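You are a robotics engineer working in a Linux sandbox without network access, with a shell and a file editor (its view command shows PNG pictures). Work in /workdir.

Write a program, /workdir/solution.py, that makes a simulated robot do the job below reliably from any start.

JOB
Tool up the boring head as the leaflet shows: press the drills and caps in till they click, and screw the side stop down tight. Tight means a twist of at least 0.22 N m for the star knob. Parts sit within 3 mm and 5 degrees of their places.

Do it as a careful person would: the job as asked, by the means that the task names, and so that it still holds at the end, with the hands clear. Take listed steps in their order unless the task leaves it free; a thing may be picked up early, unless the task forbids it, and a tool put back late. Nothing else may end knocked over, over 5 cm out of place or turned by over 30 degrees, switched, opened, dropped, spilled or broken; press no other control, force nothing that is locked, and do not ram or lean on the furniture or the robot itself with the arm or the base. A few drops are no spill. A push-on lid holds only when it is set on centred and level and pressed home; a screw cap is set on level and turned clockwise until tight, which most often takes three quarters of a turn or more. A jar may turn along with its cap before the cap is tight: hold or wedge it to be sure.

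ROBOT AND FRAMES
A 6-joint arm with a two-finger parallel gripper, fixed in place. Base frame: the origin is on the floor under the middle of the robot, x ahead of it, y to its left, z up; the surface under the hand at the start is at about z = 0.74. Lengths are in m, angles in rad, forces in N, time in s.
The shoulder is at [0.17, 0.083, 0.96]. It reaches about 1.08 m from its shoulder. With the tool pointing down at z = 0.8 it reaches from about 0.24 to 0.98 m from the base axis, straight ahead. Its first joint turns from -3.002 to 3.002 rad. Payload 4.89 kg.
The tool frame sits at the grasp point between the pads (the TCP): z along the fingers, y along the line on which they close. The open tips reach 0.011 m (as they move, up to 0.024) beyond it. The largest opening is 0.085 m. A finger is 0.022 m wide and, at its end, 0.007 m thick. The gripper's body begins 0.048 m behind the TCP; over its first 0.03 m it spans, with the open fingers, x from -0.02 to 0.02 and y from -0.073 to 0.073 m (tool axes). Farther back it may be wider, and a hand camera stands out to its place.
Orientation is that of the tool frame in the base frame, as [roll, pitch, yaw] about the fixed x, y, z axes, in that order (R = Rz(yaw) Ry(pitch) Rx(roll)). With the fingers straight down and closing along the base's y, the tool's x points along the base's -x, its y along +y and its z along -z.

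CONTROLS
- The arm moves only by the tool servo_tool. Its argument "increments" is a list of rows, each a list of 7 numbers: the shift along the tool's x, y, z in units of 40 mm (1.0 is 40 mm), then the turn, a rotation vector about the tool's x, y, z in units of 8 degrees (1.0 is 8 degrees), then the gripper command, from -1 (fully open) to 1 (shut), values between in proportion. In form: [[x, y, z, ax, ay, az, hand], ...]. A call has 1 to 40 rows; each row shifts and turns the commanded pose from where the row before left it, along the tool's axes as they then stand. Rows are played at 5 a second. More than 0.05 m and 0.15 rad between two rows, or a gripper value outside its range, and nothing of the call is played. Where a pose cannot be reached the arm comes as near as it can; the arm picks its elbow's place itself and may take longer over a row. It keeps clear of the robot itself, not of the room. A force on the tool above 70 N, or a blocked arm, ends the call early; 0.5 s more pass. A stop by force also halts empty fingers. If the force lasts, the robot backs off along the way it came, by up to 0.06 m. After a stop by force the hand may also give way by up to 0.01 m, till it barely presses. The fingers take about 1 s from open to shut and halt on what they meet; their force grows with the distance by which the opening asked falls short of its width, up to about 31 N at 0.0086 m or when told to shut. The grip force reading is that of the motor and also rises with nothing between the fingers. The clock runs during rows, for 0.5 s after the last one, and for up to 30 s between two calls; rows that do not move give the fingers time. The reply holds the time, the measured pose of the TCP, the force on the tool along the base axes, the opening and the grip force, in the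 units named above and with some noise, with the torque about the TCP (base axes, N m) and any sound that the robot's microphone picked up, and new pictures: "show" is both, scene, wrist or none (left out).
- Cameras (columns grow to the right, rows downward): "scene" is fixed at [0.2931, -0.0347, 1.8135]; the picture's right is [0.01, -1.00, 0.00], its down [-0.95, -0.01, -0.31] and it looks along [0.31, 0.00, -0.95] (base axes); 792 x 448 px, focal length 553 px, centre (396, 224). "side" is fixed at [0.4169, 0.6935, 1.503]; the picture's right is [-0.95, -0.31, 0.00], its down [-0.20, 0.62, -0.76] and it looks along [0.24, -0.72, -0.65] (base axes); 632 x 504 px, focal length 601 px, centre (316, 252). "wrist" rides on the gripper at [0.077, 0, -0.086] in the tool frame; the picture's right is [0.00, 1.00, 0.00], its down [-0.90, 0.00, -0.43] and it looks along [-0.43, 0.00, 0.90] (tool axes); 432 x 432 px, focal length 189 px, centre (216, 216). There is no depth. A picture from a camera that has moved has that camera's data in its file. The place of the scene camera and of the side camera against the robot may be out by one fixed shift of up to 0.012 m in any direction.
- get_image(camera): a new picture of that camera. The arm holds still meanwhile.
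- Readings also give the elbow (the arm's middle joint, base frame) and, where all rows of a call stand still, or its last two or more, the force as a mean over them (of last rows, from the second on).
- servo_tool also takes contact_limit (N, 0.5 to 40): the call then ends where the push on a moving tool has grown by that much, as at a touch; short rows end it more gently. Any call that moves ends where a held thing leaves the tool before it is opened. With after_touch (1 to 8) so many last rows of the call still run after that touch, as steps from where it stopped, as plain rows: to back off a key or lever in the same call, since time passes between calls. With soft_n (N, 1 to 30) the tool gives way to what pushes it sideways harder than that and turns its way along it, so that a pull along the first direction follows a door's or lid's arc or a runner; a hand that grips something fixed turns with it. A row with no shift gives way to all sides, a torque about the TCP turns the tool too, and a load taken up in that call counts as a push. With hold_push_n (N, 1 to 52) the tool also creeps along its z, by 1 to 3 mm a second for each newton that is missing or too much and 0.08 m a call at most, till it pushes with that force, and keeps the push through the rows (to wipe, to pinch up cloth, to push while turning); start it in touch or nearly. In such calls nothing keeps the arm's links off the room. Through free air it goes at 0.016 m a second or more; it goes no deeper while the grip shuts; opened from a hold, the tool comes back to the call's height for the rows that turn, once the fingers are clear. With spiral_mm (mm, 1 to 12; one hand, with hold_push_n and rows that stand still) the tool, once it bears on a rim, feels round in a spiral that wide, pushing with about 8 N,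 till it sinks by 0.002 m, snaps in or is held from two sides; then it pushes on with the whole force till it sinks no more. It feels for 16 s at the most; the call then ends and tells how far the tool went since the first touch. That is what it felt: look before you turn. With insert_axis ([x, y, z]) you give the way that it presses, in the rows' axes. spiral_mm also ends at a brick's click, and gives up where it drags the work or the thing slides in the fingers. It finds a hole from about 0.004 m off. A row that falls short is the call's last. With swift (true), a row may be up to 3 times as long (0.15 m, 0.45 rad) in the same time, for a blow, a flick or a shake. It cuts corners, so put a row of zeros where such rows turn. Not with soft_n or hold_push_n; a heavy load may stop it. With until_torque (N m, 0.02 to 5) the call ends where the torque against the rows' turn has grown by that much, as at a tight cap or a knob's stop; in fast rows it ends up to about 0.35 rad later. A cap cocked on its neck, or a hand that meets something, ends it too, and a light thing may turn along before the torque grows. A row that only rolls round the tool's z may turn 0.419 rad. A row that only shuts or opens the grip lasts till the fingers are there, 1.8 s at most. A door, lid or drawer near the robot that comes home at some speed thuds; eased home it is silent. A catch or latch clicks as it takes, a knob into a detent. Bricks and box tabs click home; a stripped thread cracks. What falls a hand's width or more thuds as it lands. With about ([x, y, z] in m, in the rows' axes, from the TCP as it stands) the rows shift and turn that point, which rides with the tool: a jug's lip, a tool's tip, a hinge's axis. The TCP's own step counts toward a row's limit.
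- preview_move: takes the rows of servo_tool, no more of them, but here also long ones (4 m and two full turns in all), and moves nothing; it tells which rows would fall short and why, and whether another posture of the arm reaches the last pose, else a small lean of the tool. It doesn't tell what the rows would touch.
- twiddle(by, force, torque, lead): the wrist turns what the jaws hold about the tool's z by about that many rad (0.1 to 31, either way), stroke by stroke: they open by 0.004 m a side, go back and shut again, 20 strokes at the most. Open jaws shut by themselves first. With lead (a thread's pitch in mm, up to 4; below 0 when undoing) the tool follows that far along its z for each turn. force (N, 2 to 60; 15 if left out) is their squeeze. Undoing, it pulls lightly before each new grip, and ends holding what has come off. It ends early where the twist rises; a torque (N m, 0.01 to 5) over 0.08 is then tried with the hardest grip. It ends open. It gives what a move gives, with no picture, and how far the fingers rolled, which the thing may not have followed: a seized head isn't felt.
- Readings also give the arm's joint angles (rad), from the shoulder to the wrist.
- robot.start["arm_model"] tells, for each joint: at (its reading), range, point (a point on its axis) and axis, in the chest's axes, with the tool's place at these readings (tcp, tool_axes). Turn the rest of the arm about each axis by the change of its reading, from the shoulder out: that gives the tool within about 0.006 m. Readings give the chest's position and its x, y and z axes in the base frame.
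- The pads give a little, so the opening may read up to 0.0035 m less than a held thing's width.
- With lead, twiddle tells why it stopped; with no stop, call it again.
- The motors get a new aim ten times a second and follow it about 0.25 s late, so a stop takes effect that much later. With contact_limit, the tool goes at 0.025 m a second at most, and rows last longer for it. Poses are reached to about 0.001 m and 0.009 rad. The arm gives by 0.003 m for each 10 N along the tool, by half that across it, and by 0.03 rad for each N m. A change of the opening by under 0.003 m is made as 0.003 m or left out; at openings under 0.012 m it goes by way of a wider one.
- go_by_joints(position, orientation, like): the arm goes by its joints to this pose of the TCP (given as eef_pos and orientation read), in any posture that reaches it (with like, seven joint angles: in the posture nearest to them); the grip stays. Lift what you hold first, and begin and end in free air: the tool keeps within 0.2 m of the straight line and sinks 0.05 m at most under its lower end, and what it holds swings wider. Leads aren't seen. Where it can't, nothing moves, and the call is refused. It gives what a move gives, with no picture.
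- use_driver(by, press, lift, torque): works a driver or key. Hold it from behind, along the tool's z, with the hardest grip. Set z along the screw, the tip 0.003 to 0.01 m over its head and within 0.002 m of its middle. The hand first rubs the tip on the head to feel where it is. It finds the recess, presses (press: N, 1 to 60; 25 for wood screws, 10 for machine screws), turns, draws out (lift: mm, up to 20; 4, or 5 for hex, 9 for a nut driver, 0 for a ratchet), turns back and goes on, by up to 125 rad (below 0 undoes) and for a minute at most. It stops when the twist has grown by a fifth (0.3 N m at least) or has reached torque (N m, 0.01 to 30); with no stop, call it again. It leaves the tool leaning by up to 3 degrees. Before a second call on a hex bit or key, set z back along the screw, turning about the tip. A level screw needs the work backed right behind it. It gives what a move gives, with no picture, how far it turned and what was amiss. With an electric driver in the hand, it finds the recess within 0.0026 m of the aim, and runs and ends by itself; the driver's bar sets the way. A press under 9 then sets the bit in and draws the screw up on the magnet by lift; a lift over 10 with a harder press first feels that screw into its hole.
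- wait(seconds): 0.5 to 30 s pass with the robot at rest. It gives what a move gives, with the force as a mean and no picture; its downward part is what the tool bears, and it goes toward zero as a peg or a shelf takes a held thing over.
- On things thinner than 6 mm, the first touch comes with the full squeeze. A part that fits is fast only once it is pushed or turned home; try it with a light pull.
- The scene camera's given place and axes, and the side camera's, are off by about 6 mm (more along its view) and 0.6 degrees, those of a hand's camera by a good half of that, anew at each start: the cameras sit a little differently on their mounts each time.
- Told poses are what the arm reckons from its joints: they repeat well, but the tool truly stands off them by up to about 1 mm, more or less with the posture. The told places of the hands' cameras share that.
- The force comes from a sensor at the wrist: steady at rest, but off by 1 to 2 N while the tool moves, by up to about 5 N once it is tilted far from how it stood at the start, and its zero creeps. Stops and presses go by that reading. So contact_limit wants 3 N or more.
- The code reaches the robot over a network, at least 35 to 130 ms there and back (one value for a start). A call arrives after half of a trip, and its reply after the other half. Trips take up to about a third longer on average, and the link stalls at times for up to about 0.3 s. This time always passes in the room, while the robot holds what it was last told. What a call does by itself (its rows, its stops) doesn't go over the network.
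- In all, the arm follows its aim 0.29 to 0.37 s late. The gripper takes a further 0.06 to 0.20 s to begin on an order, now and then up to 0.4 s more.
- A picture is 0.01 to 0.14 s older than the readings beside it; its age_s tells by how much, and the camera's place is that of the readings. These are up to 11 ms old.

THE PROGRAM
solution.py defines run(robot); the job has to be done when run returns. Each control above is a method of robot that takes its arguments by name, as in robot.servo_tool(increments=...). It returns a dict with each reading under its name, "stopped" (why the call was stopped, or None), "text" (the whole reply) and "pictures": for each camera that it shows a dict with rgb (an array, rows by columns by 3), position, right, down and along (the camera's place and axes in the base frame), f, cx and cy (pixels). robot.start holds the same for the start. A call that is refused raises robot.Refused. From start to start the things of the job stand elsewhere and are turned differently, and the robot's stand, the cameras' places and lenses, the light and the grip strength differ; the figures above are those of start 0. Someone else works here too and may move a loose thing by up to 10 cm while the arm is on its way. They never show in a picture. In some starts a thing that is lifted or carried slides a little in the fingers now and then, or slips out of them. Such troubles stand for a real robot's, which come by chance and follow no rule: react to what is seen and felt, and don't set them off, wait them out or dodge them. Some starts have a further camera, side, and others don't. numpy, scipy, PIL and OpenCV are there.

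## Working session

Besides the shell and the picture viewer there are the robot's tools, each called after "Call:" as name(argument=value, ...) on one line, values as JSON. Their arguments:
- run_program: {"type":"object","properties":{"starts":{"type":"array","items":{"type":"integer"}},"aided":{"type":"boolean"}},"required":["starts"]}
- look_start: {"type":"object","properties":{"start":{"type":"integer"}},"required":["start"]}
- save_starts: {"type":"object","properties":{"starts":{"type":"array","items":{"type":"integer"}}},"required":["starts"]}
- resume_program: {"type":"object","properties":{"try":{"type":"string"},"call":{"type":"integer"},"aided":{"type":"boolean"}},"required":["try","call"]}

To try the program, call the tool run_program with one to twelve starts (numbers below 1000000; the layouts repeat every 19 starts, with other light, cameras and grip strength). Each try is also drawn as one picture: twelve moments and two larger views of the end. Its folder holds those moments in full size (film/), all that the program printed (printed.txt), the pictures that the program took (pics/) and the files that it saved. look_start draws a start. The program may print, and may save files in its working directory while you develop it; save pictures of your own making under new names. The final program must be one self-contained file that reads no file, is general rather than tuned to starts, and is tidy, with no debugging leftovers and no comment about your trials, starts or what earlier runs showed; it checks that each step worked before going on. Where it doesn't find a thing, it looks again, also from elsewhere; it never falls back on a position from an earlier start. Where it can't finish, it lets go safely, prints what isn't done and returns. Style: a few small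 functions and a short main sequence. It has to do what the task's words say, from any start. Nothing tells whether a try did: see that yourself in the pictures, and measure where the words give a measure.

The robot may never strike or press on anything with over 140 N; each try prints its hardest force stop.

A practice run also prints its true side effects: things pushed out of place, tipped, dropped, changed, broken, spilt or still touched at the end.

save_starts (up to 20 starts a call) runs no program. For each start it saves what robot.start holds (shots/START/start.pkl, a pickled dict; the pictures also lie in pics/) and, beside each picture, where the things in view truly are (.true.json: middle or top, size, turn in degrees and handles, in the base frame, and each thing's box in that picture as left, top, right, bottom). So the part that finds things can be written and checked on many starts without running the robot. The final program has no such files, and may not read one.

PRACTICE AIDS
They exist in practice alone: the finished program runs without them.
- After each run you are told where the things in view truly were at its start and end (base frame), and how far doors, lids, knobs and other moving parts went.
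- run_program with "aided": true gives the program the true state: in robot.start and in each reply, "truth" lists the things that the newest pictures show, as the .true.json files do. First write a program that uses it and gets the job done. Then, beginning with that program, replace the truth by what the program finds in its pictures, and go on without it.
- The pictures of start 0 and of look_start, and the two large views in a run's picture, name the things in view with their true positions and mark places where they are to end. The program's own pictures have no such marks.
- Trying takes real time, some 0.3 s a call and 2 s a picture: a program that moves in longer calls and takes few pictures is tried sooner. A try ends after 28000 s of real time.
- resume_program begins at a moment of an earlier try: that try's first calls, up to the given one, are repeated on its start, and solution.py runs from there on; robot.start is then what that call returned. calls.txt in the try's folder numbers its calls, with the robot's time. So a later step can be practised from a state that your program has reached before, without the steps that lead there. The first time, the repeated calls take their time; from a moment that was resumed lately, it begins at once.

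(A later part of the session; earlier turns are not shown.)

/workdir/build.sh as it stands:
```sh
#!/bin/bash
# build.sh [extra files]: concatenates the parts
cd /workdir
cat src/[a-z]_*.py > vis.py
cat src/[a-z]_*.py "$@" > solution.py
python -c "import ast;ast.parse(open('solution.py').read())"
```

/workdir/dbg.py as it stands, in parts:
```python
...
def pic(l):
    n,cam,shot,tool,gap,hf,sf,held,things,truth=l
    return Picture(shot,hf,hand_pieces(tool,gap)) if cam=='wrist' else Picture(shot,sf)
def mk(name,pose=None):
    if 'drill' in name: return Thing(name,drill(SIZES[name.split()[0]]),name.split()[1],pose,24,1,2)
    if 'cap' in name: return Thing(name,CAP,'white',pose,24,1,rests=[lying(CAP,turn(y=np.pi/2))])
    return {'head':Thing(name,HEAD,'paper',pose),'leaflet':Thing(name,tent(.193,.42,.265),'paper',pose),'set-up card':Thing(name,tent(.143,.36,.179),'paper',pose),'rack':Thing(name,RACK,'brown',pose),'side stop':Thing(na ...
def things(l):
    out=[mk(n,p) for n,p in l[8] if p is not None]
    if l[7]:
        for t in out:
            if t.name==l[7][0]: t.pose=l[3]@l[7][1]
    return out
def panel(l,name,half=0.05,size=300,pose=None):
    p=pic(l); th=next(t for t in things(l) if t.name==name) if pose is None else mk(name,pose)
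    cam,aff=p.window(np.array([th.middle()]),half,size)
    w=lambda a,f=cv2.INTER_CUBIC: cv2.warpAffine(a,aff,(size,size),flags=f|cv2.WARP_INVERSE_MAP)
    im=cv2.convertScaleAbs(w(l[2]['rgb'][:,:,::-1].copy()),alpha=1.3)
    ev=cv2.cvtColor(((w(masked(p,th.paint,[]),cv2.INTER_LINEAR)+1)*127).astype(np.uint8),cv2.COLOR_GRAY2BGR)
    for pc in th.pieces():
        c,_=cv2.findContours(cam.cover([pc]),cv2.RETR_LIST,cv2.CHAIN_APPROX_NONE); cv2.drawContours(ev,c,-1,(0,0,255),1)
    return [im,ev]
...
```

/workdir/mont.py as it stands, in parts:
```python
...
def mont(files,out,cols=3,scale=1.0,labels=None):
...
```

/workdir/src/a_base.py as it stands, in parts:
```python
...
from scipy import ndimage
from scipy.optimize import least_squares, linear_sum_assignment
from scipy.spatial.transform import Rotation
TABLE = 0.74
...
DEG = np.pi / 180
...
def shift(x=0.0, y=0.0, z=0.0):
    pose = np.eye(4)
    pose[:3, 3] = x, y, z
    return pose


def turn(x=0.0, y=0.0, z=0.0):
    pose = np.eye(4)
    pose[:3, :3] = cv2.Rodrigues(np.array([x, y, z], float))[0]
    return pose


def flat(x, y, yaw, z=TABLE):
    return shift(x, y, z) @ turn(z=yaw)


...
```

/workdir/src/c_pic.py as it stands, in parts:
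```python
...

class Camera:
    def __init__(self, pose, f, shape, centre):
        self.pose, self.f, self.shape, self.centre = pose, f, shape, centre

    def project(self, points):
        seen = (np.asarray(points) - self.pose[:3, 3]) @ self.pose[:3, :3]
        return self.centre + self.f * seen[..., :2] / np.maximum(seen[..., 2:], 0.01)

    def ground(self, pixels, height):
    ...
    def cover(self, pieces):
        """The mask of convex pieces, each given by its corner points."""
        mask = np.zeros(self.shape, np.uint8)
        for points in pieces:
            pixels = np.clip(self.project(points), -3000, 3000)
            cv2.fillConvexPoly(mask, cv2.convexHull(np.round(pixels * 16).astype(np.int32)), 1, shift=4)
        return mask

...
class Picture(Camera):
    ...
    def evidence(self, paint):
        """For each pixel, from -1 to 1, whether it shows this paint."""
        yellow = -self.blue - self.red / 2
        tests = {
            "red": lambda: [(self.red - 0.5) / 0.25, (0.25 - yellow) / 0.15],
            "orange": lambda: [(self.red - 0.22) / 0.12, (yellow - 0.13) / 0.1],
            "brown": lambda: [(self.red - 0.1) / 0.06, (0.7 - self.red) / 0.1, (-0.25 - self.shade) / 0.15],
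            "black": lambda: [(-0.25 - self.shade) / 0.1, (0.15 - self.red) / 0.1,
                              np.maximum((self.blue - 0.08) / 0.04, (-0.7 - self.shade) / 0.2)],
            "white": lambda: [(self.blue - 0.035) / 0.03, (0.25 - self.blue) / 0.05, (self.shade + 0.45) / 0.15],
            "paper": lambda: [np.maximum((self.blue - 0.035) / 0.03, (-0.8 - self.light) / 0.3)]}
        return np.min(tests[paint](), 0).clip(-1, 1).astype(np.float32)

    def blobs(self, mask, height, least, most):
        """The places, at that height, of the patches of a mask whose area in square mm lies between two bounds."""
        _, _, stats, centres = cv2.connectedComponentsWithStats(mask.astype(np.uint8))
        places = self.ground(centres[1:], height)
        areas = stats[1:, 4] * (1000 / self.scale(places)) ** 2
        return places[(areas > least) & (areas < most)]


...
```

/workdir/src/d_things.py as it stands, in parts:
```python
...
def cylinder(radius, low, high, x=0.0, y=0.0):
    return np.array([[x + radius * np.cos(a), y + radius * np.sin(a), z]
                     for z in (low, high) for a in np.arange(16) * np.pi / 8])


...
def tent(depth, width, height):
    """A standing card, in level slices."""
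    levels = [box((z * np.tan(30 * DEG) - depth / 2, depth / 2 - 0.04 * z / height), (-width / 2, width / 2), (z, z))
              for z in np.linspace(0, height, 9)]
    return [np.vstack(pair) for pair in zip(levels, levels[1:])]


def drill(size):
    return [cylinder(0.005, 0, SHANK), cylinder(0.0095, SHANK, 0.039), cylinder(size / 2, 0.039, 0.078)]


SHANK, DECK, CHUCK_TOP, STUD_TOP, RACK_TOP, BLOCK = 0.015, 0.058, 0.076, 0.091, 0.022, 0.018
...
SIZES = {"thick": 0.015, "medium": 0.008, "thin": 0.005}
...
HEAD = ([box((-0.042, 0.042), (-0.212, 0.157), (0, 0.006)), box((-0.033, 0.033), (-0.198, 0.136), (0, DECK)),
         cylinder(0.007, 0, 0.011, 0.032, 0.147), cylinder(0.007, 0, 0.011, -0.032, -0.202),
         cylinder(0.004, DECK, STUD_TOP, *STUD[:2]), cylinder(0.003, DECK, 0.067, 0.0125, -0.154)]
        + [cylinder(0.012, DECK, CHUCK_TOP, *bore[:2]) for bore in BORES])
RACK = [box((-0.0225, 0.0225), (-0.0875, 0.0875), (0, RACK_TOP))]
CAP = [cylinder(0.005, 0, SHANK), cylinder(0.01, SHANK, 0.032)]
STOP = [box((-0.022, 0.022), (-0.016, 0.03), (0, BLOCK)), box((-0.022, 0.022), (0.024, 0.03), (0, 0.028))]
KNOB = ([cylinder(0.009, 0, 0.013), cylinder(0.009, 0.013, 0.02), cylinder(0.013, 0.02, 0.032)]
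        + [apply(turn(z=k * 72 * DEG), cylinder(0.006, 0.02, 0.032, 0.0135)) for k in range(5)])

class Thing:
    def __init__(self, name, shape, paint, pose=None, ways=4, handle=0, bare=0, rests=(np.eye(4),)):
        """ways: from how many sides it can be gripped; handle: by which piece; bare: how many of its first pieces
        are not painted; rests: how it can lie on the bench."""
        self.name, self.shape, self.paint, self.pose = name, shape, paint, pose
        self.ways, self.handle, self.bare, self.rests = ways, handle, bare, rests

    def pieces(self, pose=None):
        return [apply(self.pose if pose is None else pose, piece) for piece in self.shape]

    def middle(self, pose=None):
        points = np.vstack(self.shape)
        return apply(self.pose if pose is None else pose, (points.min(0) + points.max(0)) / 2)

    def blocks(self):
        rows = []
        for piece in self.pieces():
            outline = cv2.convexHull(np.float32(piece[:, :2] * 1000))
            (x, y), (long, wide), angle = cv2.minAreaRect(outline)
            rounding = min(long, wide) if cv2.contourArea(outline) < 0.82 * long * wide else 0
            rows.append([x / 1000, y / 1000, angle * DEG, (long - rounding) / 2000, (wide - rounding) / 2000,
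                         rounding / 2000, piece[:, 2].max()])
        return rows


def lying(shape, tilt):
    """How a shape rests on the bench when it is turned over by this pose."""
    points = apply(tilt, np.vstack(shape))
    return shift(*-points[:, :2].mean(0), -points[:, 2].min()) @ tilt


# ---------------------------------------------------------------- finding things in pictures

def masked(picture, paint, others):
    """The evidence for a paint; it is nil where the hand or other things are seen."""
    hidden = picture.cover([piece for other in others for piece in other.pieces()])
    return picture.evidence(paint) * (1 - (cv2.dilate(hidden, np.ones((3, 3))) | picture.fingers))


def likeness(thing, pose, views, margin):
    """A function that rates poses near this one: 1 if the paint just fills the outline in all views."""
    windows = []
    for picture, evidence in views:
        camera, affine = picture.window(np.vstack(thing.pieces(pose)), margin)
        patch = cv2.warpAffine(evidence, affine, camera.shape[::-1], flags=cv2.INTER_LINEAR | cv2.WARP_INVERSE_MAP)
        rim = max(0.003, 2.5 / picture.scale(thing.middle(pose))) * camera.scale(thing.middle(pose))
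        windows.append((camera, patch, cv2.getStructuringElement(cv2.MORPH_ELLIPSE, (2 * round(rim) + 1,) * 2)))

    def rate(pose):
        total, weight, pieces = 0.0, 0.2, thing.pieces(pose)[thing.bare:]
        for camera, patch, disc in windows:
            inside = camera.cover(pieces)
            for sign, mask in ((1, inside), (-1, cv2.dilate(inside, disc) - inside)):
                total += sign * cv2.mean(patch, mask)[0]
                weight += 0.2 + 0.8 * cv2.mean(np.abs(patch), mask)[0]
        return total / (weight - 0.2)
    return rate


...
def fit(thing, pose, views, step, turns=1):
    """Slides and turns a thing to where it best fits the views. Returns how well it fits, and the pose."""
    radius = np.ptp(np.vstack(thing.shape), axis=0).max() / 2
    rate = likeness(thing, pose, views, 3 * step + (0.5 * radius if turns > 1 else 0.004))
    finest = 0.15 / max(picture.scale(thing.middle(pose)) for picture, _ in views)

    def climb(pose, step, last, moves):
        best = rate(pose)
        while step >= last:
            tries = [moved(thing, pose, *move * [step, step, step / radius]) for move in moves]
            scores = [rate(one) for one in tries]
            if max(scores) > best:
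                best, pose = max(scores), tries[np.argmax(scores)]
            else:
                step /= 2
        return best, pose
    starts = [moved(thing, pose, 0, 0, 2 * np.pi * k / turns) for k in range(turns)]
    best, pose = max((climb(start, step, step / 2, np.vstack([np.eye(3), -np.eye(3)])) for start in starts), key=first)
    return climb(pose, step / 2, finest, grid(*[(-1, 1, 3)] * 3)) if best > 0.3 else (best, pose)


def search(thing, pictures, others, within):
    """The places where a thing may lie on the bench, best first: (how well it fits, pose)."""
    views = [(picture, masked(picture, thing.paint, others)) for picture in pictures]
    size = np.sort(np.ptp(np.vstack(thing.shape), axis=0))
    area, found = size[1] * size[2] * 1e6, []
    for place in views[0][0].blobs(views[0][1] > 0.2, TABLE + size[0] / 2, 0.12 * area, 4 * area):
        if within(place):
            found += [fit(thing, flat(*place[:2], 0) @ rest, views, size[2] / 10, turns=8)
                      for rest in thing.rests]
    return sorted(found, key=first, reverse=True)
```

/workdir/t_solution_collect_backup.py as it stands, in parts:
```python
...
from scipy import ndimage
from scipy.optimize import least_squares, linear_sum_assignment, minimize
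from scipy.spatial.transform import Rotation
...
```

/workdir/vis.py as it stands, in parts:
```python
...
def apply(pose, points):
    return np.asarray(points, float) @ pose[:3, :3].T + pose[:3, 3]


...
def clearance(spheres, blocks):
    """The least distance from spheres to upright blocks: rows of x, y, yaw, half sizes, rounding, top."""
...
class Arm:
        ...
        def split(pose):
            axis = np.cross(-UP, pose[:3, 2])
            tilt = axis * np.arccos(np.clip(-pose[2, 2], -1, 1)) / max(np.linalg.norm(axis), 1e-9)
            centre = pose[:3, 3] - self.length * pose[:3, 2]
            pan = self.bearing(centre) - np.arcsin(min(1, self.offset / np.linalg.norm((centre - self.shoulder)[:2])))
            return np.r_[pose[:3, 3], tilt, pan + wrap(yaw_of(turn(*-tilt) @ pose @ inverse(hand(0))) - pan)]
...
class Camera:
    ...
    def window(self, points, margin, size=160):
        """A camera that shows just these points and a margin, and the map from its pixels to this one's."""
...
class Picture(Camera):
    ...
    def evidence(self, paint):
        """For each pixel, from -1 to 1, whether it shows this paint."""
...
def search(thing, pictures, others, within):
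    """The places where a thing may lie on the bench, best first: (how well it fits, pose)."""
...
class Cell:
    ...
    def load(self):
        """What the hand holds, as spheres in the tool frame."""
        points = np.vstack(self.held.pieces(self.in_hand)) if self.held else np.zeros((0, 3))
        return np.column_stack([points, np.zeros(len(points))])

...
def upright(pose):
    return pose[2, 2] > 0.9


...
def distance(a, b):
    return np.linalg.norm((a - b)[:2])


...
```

```bash
cd /workdir
cat > drops.py <<'E'
from vis import *
import pickle, glob, re
def cases():
    out=[]
    for d in sorted(glob.glob('runs/016_start*')):
        s=int(d.split('start')[1]); L={l[0]:l for l in pickle.load(open(d+'/log.pkl','rb'))}
        lines=open(d+'/dev.txt').read().split('\n')
        for i,l in enumerate(lines):
            if l.startswith('DROP'):
                name=re.match(r'DROP (\D+) \d',l).group(1)
                pics=lambda ls:[int(x.split()[0]) for x in ls if ' pic ' in x]
                before=pics(lines[i-3:i]); j=i+1
                while j<len(lines) and lines[j].startswith('  ') and j<i+(3 if 'drill' in name else 5): j+=1
                after=pics(lines[i+1:j])
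                if not after: continue
                rel=np.array(eval(re.search(r'-> (\[.*?\])',l).group(1)))/1e3
                head=L[after[0]][8][0][1]; c=apply(head,rel)
                t=min(L[after[0]][9],key=lambda t:np.linalg.norm(t['centre']-c))
                out.append(dict(s=s,name=name,high=L[before[0]],scene=L[before[1]],close=[L[n] for n in after],centre=np.array(t['centre']),tilt=t['tilt'],yaw=t['yaw'],rel=rel,truth=L[after[0]][9]))
    return out
if __name__=='__main__':
    pickle.dump(cases(),open('drops.pkl','wb'))
E
python drops.py; python - <<'E'
from dbg import *
C=pickle.load(open('drops.pkl','rb')); print(len(C))
ims=[];lab=[]
for c in C:
    if 'drill' in c['name'] and (c['centre'][2]>0.752 or c['s']==12):
        l=c['close'][0]; p=pic(l); cam,aff=p.window(np.array([c['centre']]),0.06,200)
        w=lambda a,f=cv2.INTER_CUBIC: cv2.warpAffine(a,aff,(200,200),flags=f|cv2.WARP_INVERSE_MAP)
        ev=np.maximum(np.minimum(p.evidence('paper'),((0.06-p.red)/0.05).clip(-1,1)),p.evidence('orange'))
        ims+=[w(l[2]['rgb'][:,:,::-1].copy()),cv2.cvtColor(((w(ev,cv2.INTER_LINEAR)+1)*127).astype(np.uint8),cv2.COLOR_GRAY2BGR)]; lab+=[f"{c['s']} t{c['tilt']}",c['name'][:12]]
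mont.mont(ims,'v/a.png',8,1.0,lab)
E
```

```text
106
```

View /workdir/v/a.png

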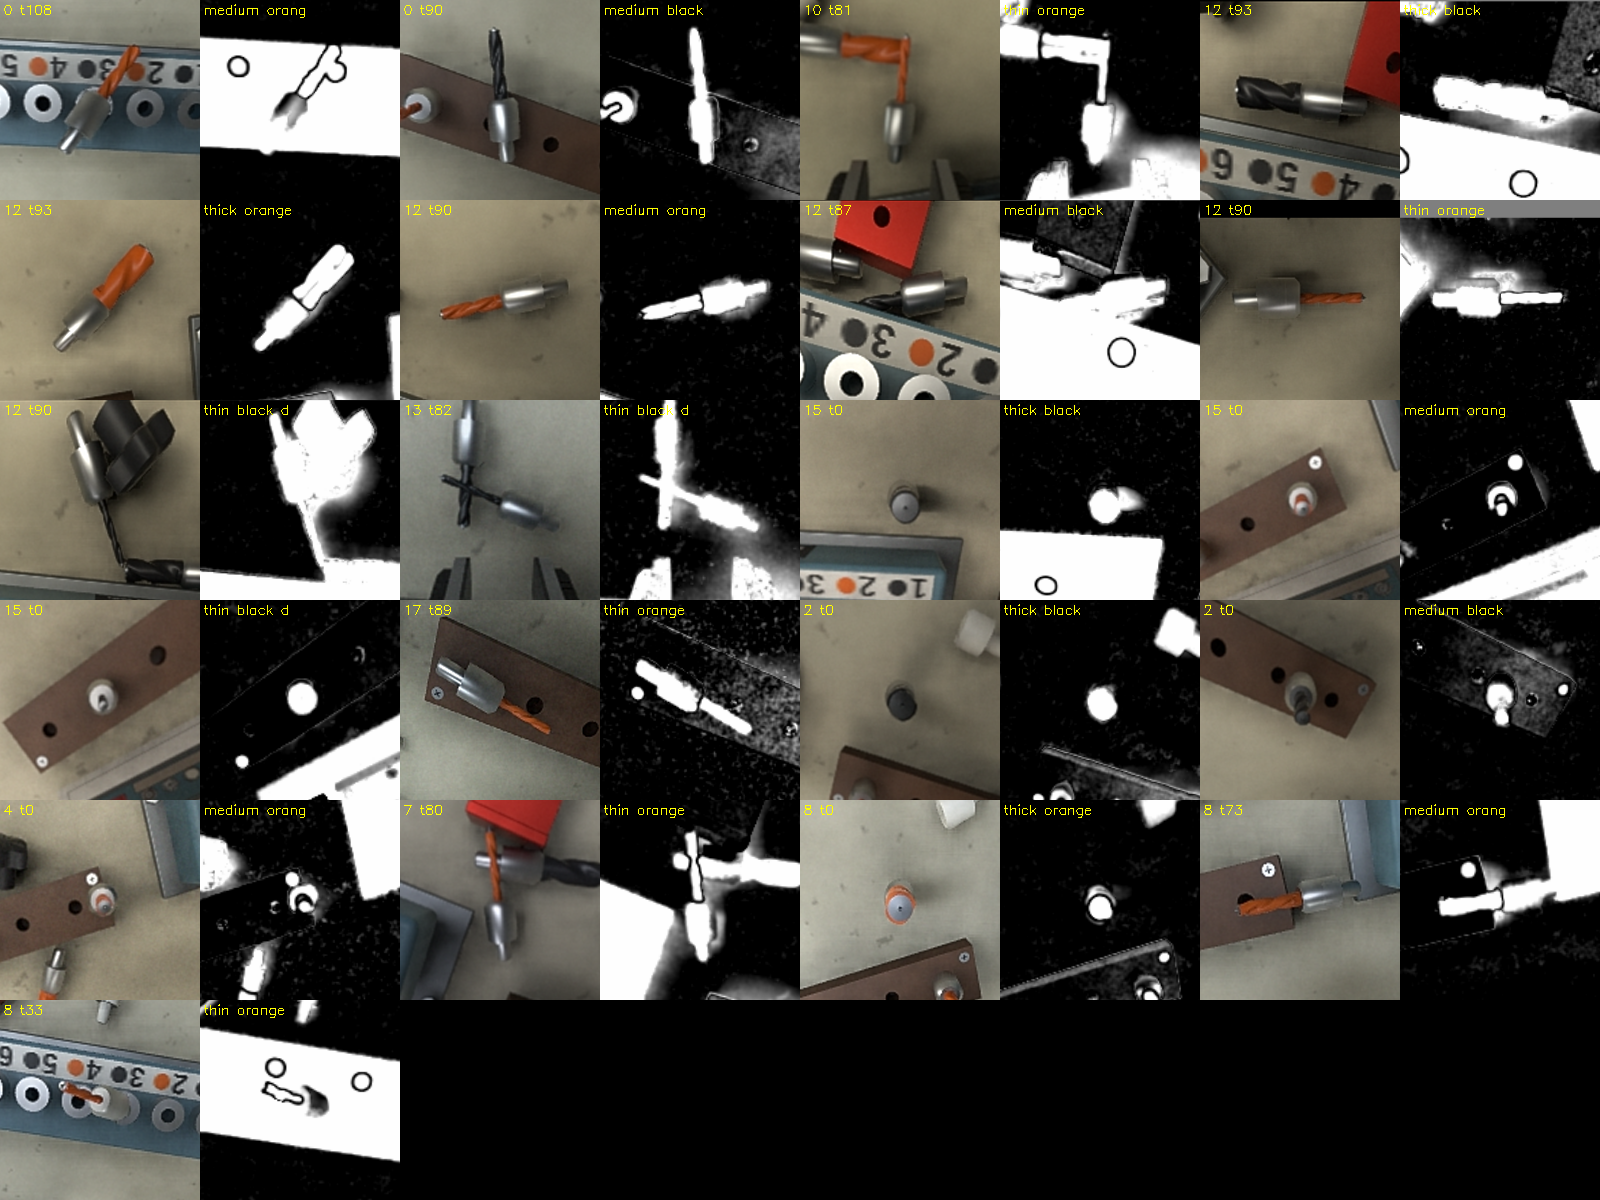

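```bash
cd /workdir && python - <<'E'
s=open('src/c_pic.py').read()
old=s[s.index('            "paper": lambda'):s.index("    def blobs")]
new='''            "paper": lambda: [np.maximum((self.blue - 0.035) / 0.03, (-0.8 - self.light) / 0.3)],
            "steel": lambda: [np.maximum((self.blue - 0.05) / 0.03, (-0.8 - self.shade) / 0.2),
                              (0.06 - self.red) / 0.05],
            "drill": lambda: [cv2.morphologyEx(np.maximum(self.evidence("steel"), self.evidence("orange")),
                                               cv2.MORPH_CLOSE, np.ones((3, 3)))]}
        return np.min(tests[paint](), 0).clip(-1, 1).astype(np.float32)

'''
s=s.replace(old,new)
open('src/c_pic.py','w').write(s)

s=open('src/d_things.py').read()
old=s[s.index("class Thing:"):s.index("    def pieces(self")]
new='''class Thing:
    def __init__(self, name, shape, paint, pose=None, ways=4, handle=0, tilts=((0, 0),), bit=None):
        """ways: from how many sides it can be gripped; handle: by which piece; tilts: how it can rest on the bench,
        as turns about x and y in degrees; bit: the coloured end of a drill, as a thing of its own."""
        self.name, self.shape, self.paint, self.pose = name, shape, paint, pose
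        self.ways, self.handle, self.bit = ways, handle, bit
        turns = [turn(x * DEG, y * DEG) for x, y in tilts]
        self.rests = [shift(*-self.middle(tilt)[:2], -self.points(tilt)[:, 2].min()) @ tilt for tilt in turns]

'''
s=s.replace(old,new)
s=s.replace('''    def middle(self, pose=None):''','''    def points(self, pose=None):
        return np.vstack(self.pieces(pose))

    def middle(self, pose=None):''')
old=s[s.index("def lying(shape"):s.index("# ---------------------------------------------------------------- finding things")]
new='''def make_drill(thickness, colour):
    shape = drill(SIZES[thickness])
    return Thing(f"{thickness} {colour} drill", shape, "drill", ways=24, handle=1,
                 tilts=((0, 93 if thickness == "thick" else 90), (0, 0)), bit=Thing("bit", shape[2:], colour))


def make_loose_parts():
    return [Thing("side stop", STOP, "red", tilts=((0, 0), (0, 90), (0, -90), (90, 0), (-90, 0), (166, 0))),
            Thing("star knob", KNOB, "black", ways=10, handle=1, tilts=((0, 0), (0, -90), (0, -69), (0, 180))),
            *(Thing(name, CAP, "white", ways=24, handle=1, tilts=((0, 90), (0, 0), (0, 180)))
              for name in ("first cap", "second cap"))]


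'''
s=s.replace(old,new)
old=s[s.index("def masked(picture"):s.index("def likeness")]
new='''def masked(pictures, paint, others=()):
    """Each picture with its evidence for a paint, which is nil where the hand or other things are seen."""
    pieces = [piece for other in others for piece in other.pieces()
              if other.shape is not RACK or paint not in ("drill", "white")]
    return [(picture, picture.evidence(paint) * (1 - (cv2.dilate(picture.cover(pieces), None) | picture.fingers)))
            for picture in pictures]


'''
s=s.replace(old,new)
s=s.replace("thing.pieces(pose)[thing.bare:]","thing.pieces(pose)").replace("picture.window(np.vstack(thing.pieces(pose)), margin)","picture.window(thing.points(pose), margin)")
old=s[s.index("def search(thing"):]
new='''def fit_freely(thing, pose, views):
    """The same for a thing that may lean on something, which takes two views."""
    rate, middle = likeness(thing, pose, views, 0.025), thing.middle(pose)

    def place(values):
        return shift(*middle + values[:3]) @ turn(*values[3:] / 0.03) @ shift(*-middle) @ pose
    values = np.zeros(6)
    for step in (0.008, 0.003):
        options = {"initial_simplex": values + step * np.eye(7, 6), "xatol": 0.0003, "fatol": 1}
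        values = minimize(lambda values: -rate(place(values)), values, method="Nelder-Mead", options=options).x
    return rate(place(values)), place(values)


def search(thing, picture, others, within):
    """The ways in which a thing may rest on the bench, or in or on a rack, best first: (how well it fits, pose)."""
    views = masked([picture], thing.paint, others)
    racks = [row for other in others if other.shape is RACK for row in other.blocks()]
    size = np.sort(np.ptp(np.vstack(thing.shape), axis=0))
    area, found = size[1] * size[2] * 1e6, []
    for place in filter(within, picture.blobs(views[0][1] > 0.2, TABLE + size[0] / 2, 0.12 * area, 4 * area)):
        starts = [flat(*place[:2], 0) @ rest for rest in thing.rests]
        if racks and clearance([[*place, 0]], racks) < 0.01:
            starts += [shift(z=RACK_TOP) @ start for start in starts] + [flat(*place[:2], 0, TABLE + RACK_TOP - SHANK)]
        found += [fit(thing, start, views, size[2] / 10, turns=8) for start in starts]
    return sorted(found, key=first, reverse=True)
'''
s=s.replace(old,new)
open('src/d_things.py','w').write(s)
s=open('src/a_base.py').read()
s=s.replace("least_squares, linear_sum_assignment","least_squares, linear_sum_assignment, minimize")
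open('src/a_base.py','w').write(s)

s=open('dbg.py').read()
old=s[s.index("def mk(name"):s.index("def things(l)")]
new='''def mk(name,pose=None):
    if 'drill' in name: t=make_drill(*name.split()[:2])
    else: t={'head':Thing(name,HEAD,'paper'),'junk':Thing(name,[cylinder(.001,0,.001)],'paper'),'leaflet':Thing(name,tent(.193,.42,.265),'paper'),'set-up card':Thing(name,tent(.143,.36,.179),'paper'),'rack':Thing(name,RACK,'brown'),**{t.name:t for t in make_loose_parts()}}[name]
    t.pose=pose; return t
'''
s=s.replace(old,new).replace("masked(p,th.paint,[])","masked([p],th.paint)[0][1]")
open('dbg.py','w').write(s)
E
./build.sh && cat > t_drop.py <<'E'
from dbg import *
import time
C=pickle.load(open('drops.pkl','rb'))
def tilt(p): return round(np.degrees(np.arccos(np.clip(p[2,2],-1,1))))
for c in C:
    if sys.argv[1] not in c['name']: continue
    near=min([distance(np.array(t['centre']),c['centre']) for t in c['truth'] if t['name']!='leaflet' and np.linalg.norm(t['centre']-c['centre'])>1e-3 and t['centre'][2]<0.76]+[1])
    if 'drill' in c['name'] and (near<0.06 or c['centre'][2]>0.81): continue
    part=mk(c['name']); out=[]
    for key in sys.argv[2].split(','):
        l=c[key] if key!='close' else c['close'][0]
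        others=[t for t in things(l) if t.name!=c['name']]
        t0=time.time(); p=pic(l)
        f=search(part,p,others,lambda q:distance(q,c['centre'])<0.04)
        if not f: out.append(f'{key} none'); continue
        e=(part.middle(f[0][1])-c['centre'])*1e3
        o=f"{key} {f[0][0]:.2f} t{tilt(f[0][1])} e{np.round(e).astype(int).tolist()}"+(f" ({f[1][0]:.2f} t{tilt(f[1][1])})" if len(f)>1 else '')
        if key=='close' and len(c['close'])>1:
            views=masked([p,pic(c['close'][1])],part.paint,others)
            g=sorted([fit(part,q,views,0.002) for _,q in f],key=first,reverse=True)
            e=(part.middle(g[0][1])-c['centre'])*1e3
            fr=fit_freely(part,g[0][1],views)
            o+=f" two {g[0][0]:.2f} t{tilt(g[0][1])} e{np.round(e).astype(int).tolist()} ({g[1][0]:.2f} t{tilt(g[1][1])}) free {fr[0]:.2f} t{tilt(fr[1])} e{np.round((part.middle(fr[1])-c['centre'])*1e3).astype(int).tolist()}"
        out.append(o)
    print(c['s'],''.join(w[0] for w in c['name'].split()),f"T{c['tilt']} z{c['centre'][2]*1e3-740:.0f}",' | '.join(out))
E
python t_drop.py drill close,high > /tmp/a.txt & (python t_drop.py knob close; python t_drop.py stop close; python t_drop.py cap close) > /tmp/b.txt; wait; cat /tmp/a.txt /tmp/b.txt
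```

```text
0 tbd T93 z9 close 0.78 t93 e[1, 2, 1] (0.43 t0) | high none
0 mbd T90 z32 close 0.76 t90 e[4, 2, -23] (0.69 t90) | high 0.77 t90 e[1, 5, -23] (0.70 t90)
0 tbd T90 z10 close 0.69 t90 e[-1, 1, -1] (0.68 t90) | high 0.53 t0 e[3, -10, 29] (0.53 t90)
10 tbd T93 z9 close 0.82 t93 e[1, 0, 1] (0.51 t0) | high 0.81 t93 e[3, 3, 1] (0.70 t0)
10 tod T93 z9 close 0.85 t93 e[1, -2, 1] (0.52 t0) | high 0.85 t93 e[1, -2, 1] (0.65 t0)
10 mod T90 z10 close 0.88 t90 e[1, -1, -1] (0.55 t0) | high 0.82 t90 e[0, -1, -1] (0.40 t0)
10 tbd T90 z10 close 0.67 t90 e[1, -2, -1] (0.45 t0) | high 0.65 t90 e[2, -1, -1] (0.56 t0)
12 tod T93 z9 close 0.82 t93 e[2, -1, 1] (0.46 t0) | high 0.81 t93 e[1, -1, 1] (0.67 t0)
12 mod T90 z10 close 0.79 t90 e[0, 1, -1] (0.56 t0) | high 0.75 t90 e[-1, 1, -1] (0.35 t0)
12 tod T90 z10 close 0.56 t90 e[-16, -19, -1] (0.52 t0) | high 0.67 t90 e[1, 1, -1] (0.61 t0)
13 tod T93 z9 close 0.72 t93 e[-1, 2, 1] (0.46 t0) | high 0.74 t93 e[1, 1, 1] (0.61 t0)
13 mod T90 z9 close 0.76 t90 e[2, 1, 0] (0.65 t90) | high 0.74 t90 e[2, -1, 0] (0.63 t90)
13 mbd T90 z10 close 0.68 t90 e[1, 0, -1] (0.48 t0) | high 0.65 t90 e[-2, 1, -1] (0.51 t0)
14 tbd T93 z9 close 0.75 t93 e[3, 0, 1] (0.42 t0) | high 0.67 t93 e[3, 0, 1] (0.55 t0)
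14 mod T90 z10 close 0.69 t90 e[1, 0, -1] (0.49 t0) | high 0.68 t90 e[2, 1, -1] (0.51 t0)
14 mbd T90 z10 close 0.78 t90 e[1, 0, -1] (0.50 t0) | high 0.81 t90 e[2, 2, -1] (0.33 t0)
14 tod T90 z10 close 0.86 t90 e[1, 0, -1] (0.69 t0) | high none
14 tbd T90 z10 close 0.64 t90 e[2, 0, -1] (0.54 t0) | high 0.63 t0 e[-7, -3, 29] (0.60 t90)
15 tbd T0 z39 close 0.62 t0 e[-3, 1, 0] (0.37 t93) | high 0.73 t0 e[0, 1, 0] (0.44 t93)
15 mod T0 z46 close 0.63 t0 e[0, 1, -7] (0.58 t0) | high 0.70 t0 e[1, 0, -7] (0.66 t0)
15 mbd T90 z10 close 0.76 t90 e[0, 1, -1] (0.47 t0) | high 0.65 t90 e[1, 0, -1] (0.46 t0)
15 tbd T0 z46 close 0.83 t0 e[0, 2, -7] (0.77 t0) | high 0.80 t0 e[1, -1, -7] (0.77 t0)
17 tbd T93 z9 close 0.71 t93 e[1, -1, 1] (0.46 t0) | high 0.68 t93 e[2, 0, 1] (0.63 t0)
17 tod T93 z9 close 0.75 t93 e[1, -3, 1] (0.71 t93) | high 0.78 t93 e[1, -1, 1] (0.66 t0)
17 mod T90 z10 close 0.79 t90 e[0, -1, -1] (0.58 t0) | high 0.66 t90 e[9, -1, -1] (0.37 t0)
17 tod T89 z32 close 0.61 t90 e[12, -5, -23] (0.60 t90) | high 0.56 t90 e[10, 0, -23] (0.54 t90)
17 tbd T90 z10 close 0.71 t90 e[1, -1, -1] (0.49 t0) | high 0.73 t90 e[1, -1, -1] (0.52 t0)
2 tbd T0 z39 close 0.63 t0 e[-2, 0, 0] (0.27 t93) | high 0.62 t0 e[-1, 0, 0] (0.24 t93)
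2 tod T93 z9 close 0.82 t93 e[1, -2, 1] (0.48 t0) | high 0.80 t93 e[1, -1, 1] (0.54 t0)
2 mod T90 z10 close 0.71 t90 e[0, 0, -1] (0.47 t0) | high 0.70 t90 e[2, 0, -1] (0.49 t0)
2 mbd T0 z61 close 0.68 t0 e[6, 3, -22] (0.62 t0) | high 0.67 t0 e[6, 13, -22] (0.64 t0)
2 tod T90 z10 close 0.79 t90 e[1, -2, -1] (0.48 t0) | high 0.61 t90 e[19, -22, -1] (0.41 t0)
2 tbd T90 z10 close 0.75 t90 e[0, 0, -1] (0.54 t0) | high 0.69 t90 e[0, 0, -1] (0.52 t0)
4 tbd T93 z9 close 0.79 t93 e[0, 3, 1] (0.43 t0) | high 0.77 t93 e[1, 3, 1] (0.54 t0)
4 tod T93 z9 close 0.81 t93 e[0, 1, 1] (0.52 t0) | high 0.76 t93 e[-3, 4, 1] (0.19 t0)
4 mod T0 z61 close 0.68 t0 e[1, 3, -22] (0.65 t0) | high 0.72 t0 e[1, 1, -22] (0.71 t0)
4 mbd T90 z10 close 0.80 t90 e[1, 2, -1] (0.51 t0) | high 0.75 t90 e[1, 1, -1] (0.51 t0)
4 tod T90 z10 close 0.74 t90 e[0, 0, -1] (0.62 t0) | high none
4 tbd T90 z10 close 0.66 t90 e[1, 0, -1] (0.56 t0) | high 0.56 t90 e[2, 0, -1] (0.19 t0)
5 tbd T93 z9 close 0.78 t93 e[2, 1, 1] (0.39 t0) | high 0.72 t93 e[3, -1, 1] (0.52 t0)
5 tod T93 z9 close 0.75 t93 e[0, -1, 1] (0.46 t0) | high none
5 mod T90 z10 close 0.79 t90 e[0, 0, -1] (0.54 t0) | high 0.75 t90 e[1, 6, -1] (0.70 t90)
5 tod T90 z10 close 0.70 t90 e[2, 2, -1] (0.59 t0) | high 0.48 t90 e[15, 12, -1] (0.39 t0)
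5 tbd T90 z10 close 0.77 t90 e[0, 1, -1] (0.55 t0) | high 0.71 t90 e[-6, 0, -1] (0.56 t0)
7 mod T90 z10 close 0.79 t90 e[2, -1, -1] (0.70 t0) | high 0.74 t90 e[2, 0, -1] (0.22 t0)
7 mbd T90 z10 close 0.72 t90 e[0, 1, -1] (0.56 t0) | high 0.73 t90 e[1, 1, -1] (0.53 t0)
8 tbd T93 z9 close 0.67 t93 e[0, -1, 1] (0.55 t0) | high 0.64 t93 e[0, 0, 1] (0.62 t93)
8 tod T0 z39 close 0.60 t0 e[-1, 0, 0] (0.29 t93) | high 0.53 t0 e[-1, -1, 0] (0.37 t93)
8 mod T73 z24 close 0.67 t90 e[-1, 3, 7] (0.65 t90) | high 0.71 t90 e[-2, 1, 7] (0.68 t90)
8 mbd T90 z10 close 0.76 t90 e[-1, -2, -1] (0.58 t0) | high 0.57 t90 e[3, -25, -1] (0.15 t0)
0 sk T180 z16 close 0.90 t180 e[1, 0, 0] (0.78 t0) two 0.91 t180 e[1, 1, 0] (0.67 t69) free 0.92 t179 e[1, 1, 0]
10 sk T180 z16 close 0.88 t180 e[-2, 1, 0] (0.77 t0) two 0.90 t180 e[-1, 1, 0] (0.70 t69) free 0.91 t179 e[-1, 1, 0]
12 sk T90 z16 close 0.91 t90 e[-1, 0, 2] (0.86 t69) two 0.92 t90 e[-1, 0, 2] (0.83 t69) free 0.92 t91 e[-1, 1, 1]
13 sk T90 z16 close 0.88 t90 e[0, 1, 2] (0.82 t69) two 0.90 t90 e[0, 1, 2] (0.78 t69) free 0.92 t95 e[0, 1, 2]
14 sk T180 z16 close 0.88 t180 e[3, -1, 0] (0.80 t0) two 0.90 t180 e[3, -1, 0] (0.65 t69) free 0.92 t179 e[3, -1, 1]
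15 sk T90 z17 close 0.88 t90 e[-2, 1, 1] (0.78 t69) two 0.88 t90 e[-2, 1, 1] (0.66 t69) free 0.90 t95 e[-2, 2, 2]
2 sk T180 z16 close 0.90 t180 e[0, -2, 0] (0.76 t0)
4 sk T69 z16 close 0.85 t90 e[3, -1, 2] (0.83 t69) two 0.85 t69 e[2, 0, 0] (0.71 t90) free 0.88 t75 e[1, 0, -2]
5 sk T69 z14 close 0.90 t90 e[-3, -1, 4] (0.89 t69) two 0.90 t69 e[-1, -1, 2] (0.84 t90) free 0.90 t70 e[-2, -1, 1]
7 sk T180 z16 close 0.90 t180 e[-1, -2, 0] (0.77 t0) two 0.91 t180 e[0, -2, 0] (0.65 t69) free 0.92 t178 e[0, -2, -1]
8 sk T90 z16 close 0.90 t90 e[0, -1, 2] (0.79 t69) two 0.91 t90 e[0, -1, 2] (0.76 t69) free 0.91 t91 e[0, 0, 2]
0 ss T0 z14 close 0.97 t0 e[-1, 0, 0] (0.93 t166) two 0.94 t0 e[-1, 0, 0] (0.87 t166) free 0.94 t4 e[-1, 0, -2]
10 ss T144 z20 close 0.70 t166 e[1, 2, -11] (0.68 t0) two 0.66 t166 e[0, 2, -11] (0.64 t0) free 0.69 t169 e[0, 3, -6]
12 ss T0 z14 close 0.97 t0 e[0, 0, 0] (0.92 t166) two 0.94 t0 e[0, 0, 0] (0.87 t166) free 0.94 t1 e[0, 0, 0]
13 ss T0 z14 close 0.96 t0 e[1, 0, 0] (0.95 t166) two 0.95 t0 e[1, 1, 0] (0.89 t166) free 0.95 t2 e[1, 1, -1]
14 ss T45 z85 close none
15 ss T90 z22 close 0.92 t90 e[-1, 0, 0] (0.82 t90) two 0.85 t90 e[-2, 0, 0] (0.70 t90) free 0.86 t90 e[-2, 1, -1]
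17 ss T0 z14 close 0.96 t0 e[0, 0, 0] (0.95 t166) two 0.95 t0 e[0, 1, 0] (0.89 t166) free 0.95 t2 e[0, 1, -1]
2 ss T0 z14 close 0.96 t0 e[-1, 0, 0] (0.92 t166) two 0.94 t0 e[-1, 0, 0] (0.89 t166) free 0.95 t3 e[-1, 0, -1]
4 ss T0 z14 close 0.95 t0 e[-3, 24, 0] (0.92 t166) two 0.54 t0 e[-3, 24, 0] (0.53 t166) free 0.54 t5 e[-3, 23, -1]
5 ss T0 z72 close none
7 ss T0 z14 close 0.97 t0 e[0, -1, 0] (0.93 t166) two 0.94 t0 e[0, 0, 0] (0.82 t166) free 0.95 t4 e[0, 0, 0]
8 ss T0 z14 close 0.93 t0 e[-1, 1, 0] (0.93 t166) two 0.91 t0 e[-1, 1, 0] (0.86 t166) free 0.92 t5 e[-1, 1, -1]
0 sc T90 z10 close 0.94 t90 e[-1, -1, 0] (0.80 t0) two 0.89 t90 e[-1, 0, 0] (0.66 t180) free 0.91 t89 e[-1, -1, 2]
10 sc T90 z10 close 0.95 t90 e[1, -1, 0] (0.79 t0) two 0.90 t90 e[1, -1, 0] (0.72 t180) free 0.90 t90 e[1, -1, 1]
12 fc T90 z10 close 0.95 t90 e[0, 0, 0] (0.78 t0) two 0.90 t90 e[0, 0, 0] (0.65 t180) free 0.91 t91 e[0, 0, 2]
12 sc T90 z10 close 0.95 t90 e[0, 1, 0] (0.77 t0) two 0.89 t90 e[0, 1, 0] (0.64 t180) free 0.90 t91 e[0, 0, 2]
13 fc T90 z10 close 0.93 t90 e[1, 0, 0] (0.77 t0) two 0.88 t90 e[1, 0, 0] (0.61 t180) free 0.91 t90 e[1, 0, 2]
13 sc T90 z10 close 0.93 t90 e[1, 0, 0] (0.78 t0) two 0.89 t90 e[1, 1, 0] (0.64 t180) free 0.90 t90 e[1, 0, 1]
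14 fc T90 z10 close 0.91 t90 e[2, 0, 0] (0.77 t180) two 0.90 t90 e[1, 1, 0] (0.67 t180) free 0.91 t93 e[1, 0, 1]
14 sc T90 z10 close 0.95 t90 e[1, 0, 0] (0.77 t0) two 0.88 t90 e[1, 1, 0] (0.62 t180) free 0.88 t93 e[1, 1, 1]
17 fc T90 z10 close 0.93 t90 e[1, 0, 0] (0.79 t180) two 0.82 t90 e[1, 0, 0] (0.58 t180) free 0.82 t86 e[2, 0, 1]
17 sc T90 z10 close 0.91 t90 e[1, 0, 0] (0.81 t180) two 0.79 t90 e[1, 0, 0] (0.64 t180) free 0.78 t89 e[1, 0, 0]
2 fc T90 z10 close 0.94 t90 e[-2, -1, 0] (0.78 t0) two 0.92 t90 e[-2, 0, 0] (0.65 t180) free 0.95 t91 e[-1, -1, 2]
4 fc T90 z10 close 0.94 t90 e[1, 0, 0] (0.77 t0) two 0.89 t90 e[1, 1, 0] (0.64 t180) free 0.89 t88 e[1, 0, 0]
4 sc T180 z16 close 0.93 t180 e[0, 1, 0] (0.92 t0) two 0.83 t180 e[0, 1, 0] (0.78 t0) free 0.89 t168 e[0, 1, 3]
5 fc T90 z10 close 0.93 t90 e[0, 0, 0] (0.77 t0) two 0.89 t90 e[0, 1, 0] (0.63 t180) free 0.89 t88 e[0, 0, 1]
5 sc T90 z10 close 0.94 t90 e[1, -1, 0] (0.79 t0) two 0.91 t90 e[1, 0, 0] (0.65 t180) free 0.93 t93 e[1, 0, 2]
7 fc T90 z10 close 0.92 t90 e[0, 0, 0] (0.79 t180) two 0.89 t90 e[0, 0, 0] (0.74 t180) free 0.90 t87 e[0, 0, 1]
7 sc T90 z10 close 0.94 t90 e[0, -1, 0] (0.79 t0) two 0.93 t90 e[0, -1, 0] (0.68 t180) free 0.94 t89 e[0, -1, 1]
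8 sc T90 z10 close 0.89 t90 e[0, -1, 0] (0.79 t180) two 0.85 t90 e[0, -1, 0] (0.66 t180) free 0.86 t98 e[1, -1, 2]
```

```bash
cd /workdir && cat > t_drop2.py <<'E'
from dbg import *
C=pickle.load(open('drops.pkl','rb'))
ims=[];lab=[]
for s,name,key in [(12,'thin orange','close'),(14,'thin black','close'),(14,'medium orange','close'),(4,'thin black','close'),(8,'thick black','close'),(0,'thin black','close'),(17,'thin orange','close'),(13,'medium black','close'),(14,'thin orange','high'),(5,'thick orange','high'),(8,'medium black','high'),(2,'thin orange','high')]:
    c=next(c for c in C if c['s']==s and c['name'].startswith(name)); l=c[key] if key!='close' else c['close'][0]
    p=pic(l); part=mk(c['name']); others=[t for t in things(l) if t.name!=c['name']]
    f=search(part,p,others,lambda q:distance(q,c['centre'])<0.04)
    cam,aff=p.window(np.array([c['centre']]),0.06,260)
    w=lambda a,f=cv2.INTER_CUBIC: cv2.warpAffine(a,aff,(260,260),flags=f|cv2.WARP_INVERSE_MAP)
    ev=cv2.cvtColor(((w(masked([p],'drill',others)[0][1],cv2.INTER_LINEAR)+1)*127).astype(np.uint8),cv2.COLOR_GRAY2BGR)
    if f:
        cn,_=cv2.findContours(cam.cover(part.pieces(f[0][1])),cv2.RETR_LIST,cv2.CHAIN_APPROX_NONE); cv2.drawContours(ev,cn,-1,(0,0,255),1)
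    ims+=[cv2.convertScaleAbs(w(l[2]['rgb'][:,:,::-1].copy()),alpha=1.3),ev]; lab+=[f'{s} {name}',f'{f[0][0]:.2f}' if f else '']
mont.mont(ims,'v/a.png',6,1.0,lab)
E
python t_drop2.py
```

```text
(no output)
```

View /workdir/v/a.png

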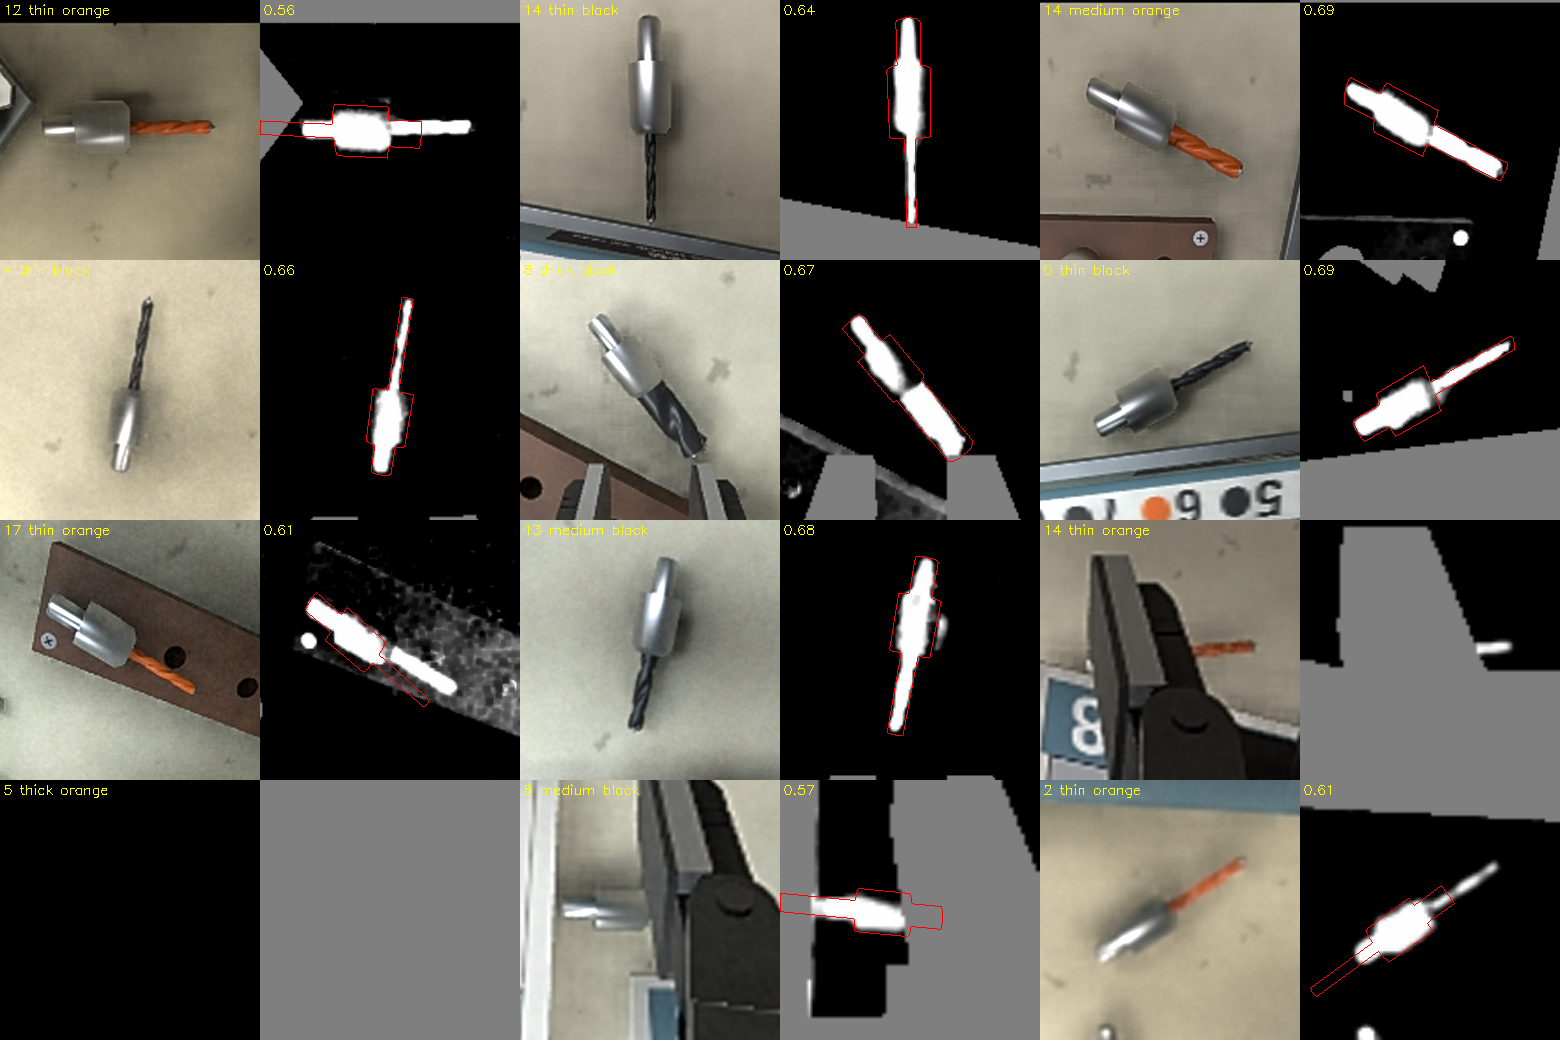

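```bash
cd /workdir && python - <<'E'
s=open('src/c_pic.py').read()
old=s[s.index('            "steel": lambda'):s.index("        return np.min(tests")]
new='''            "steel": lambda: [np.maximum((self.blue - 0.045) / 0.03, (-0.8 - self.shade) / 0.2),
                              (0.05 - self.red) / 0.04],
            "drill": lambda: [cv2.dilate(np.maximum(self.evidence("steel"), self.evidence("orange")), CROSS)]}
'''
s=s.replace(old,new).replace("class Camera:","CROSS = cv2.getStructuringElement(cv2.MORPH_CROSS, (3, 3))\n\n\nclass Camera:",1)
open('src/c_pic.py','w').write(s)
s=open('src/d_things.py').read()
s=s.replace("climb(start, step, step / 2, np.vstack","climb(start, step, step / 4, np.vstack").replace("size[2] / 10, turns=8","min(size[2] / 10, 0.006), turns=12")
open('src/d_things.py','w').write(s)
E
./build.sh; time (python t_drop.py "black drill" close > /tmp/a.txt & python t_drop.py "orange drill" close > /tmp/b.txt; wait); cat /tmp/a.txt /tmp/b.txt | sed 's/ close//' | paste - - | column -t -s$'\t'
```

```text
real	0m16.618s
user	0m31.229s
sys	0m0.404s
bash: column: command not found
```

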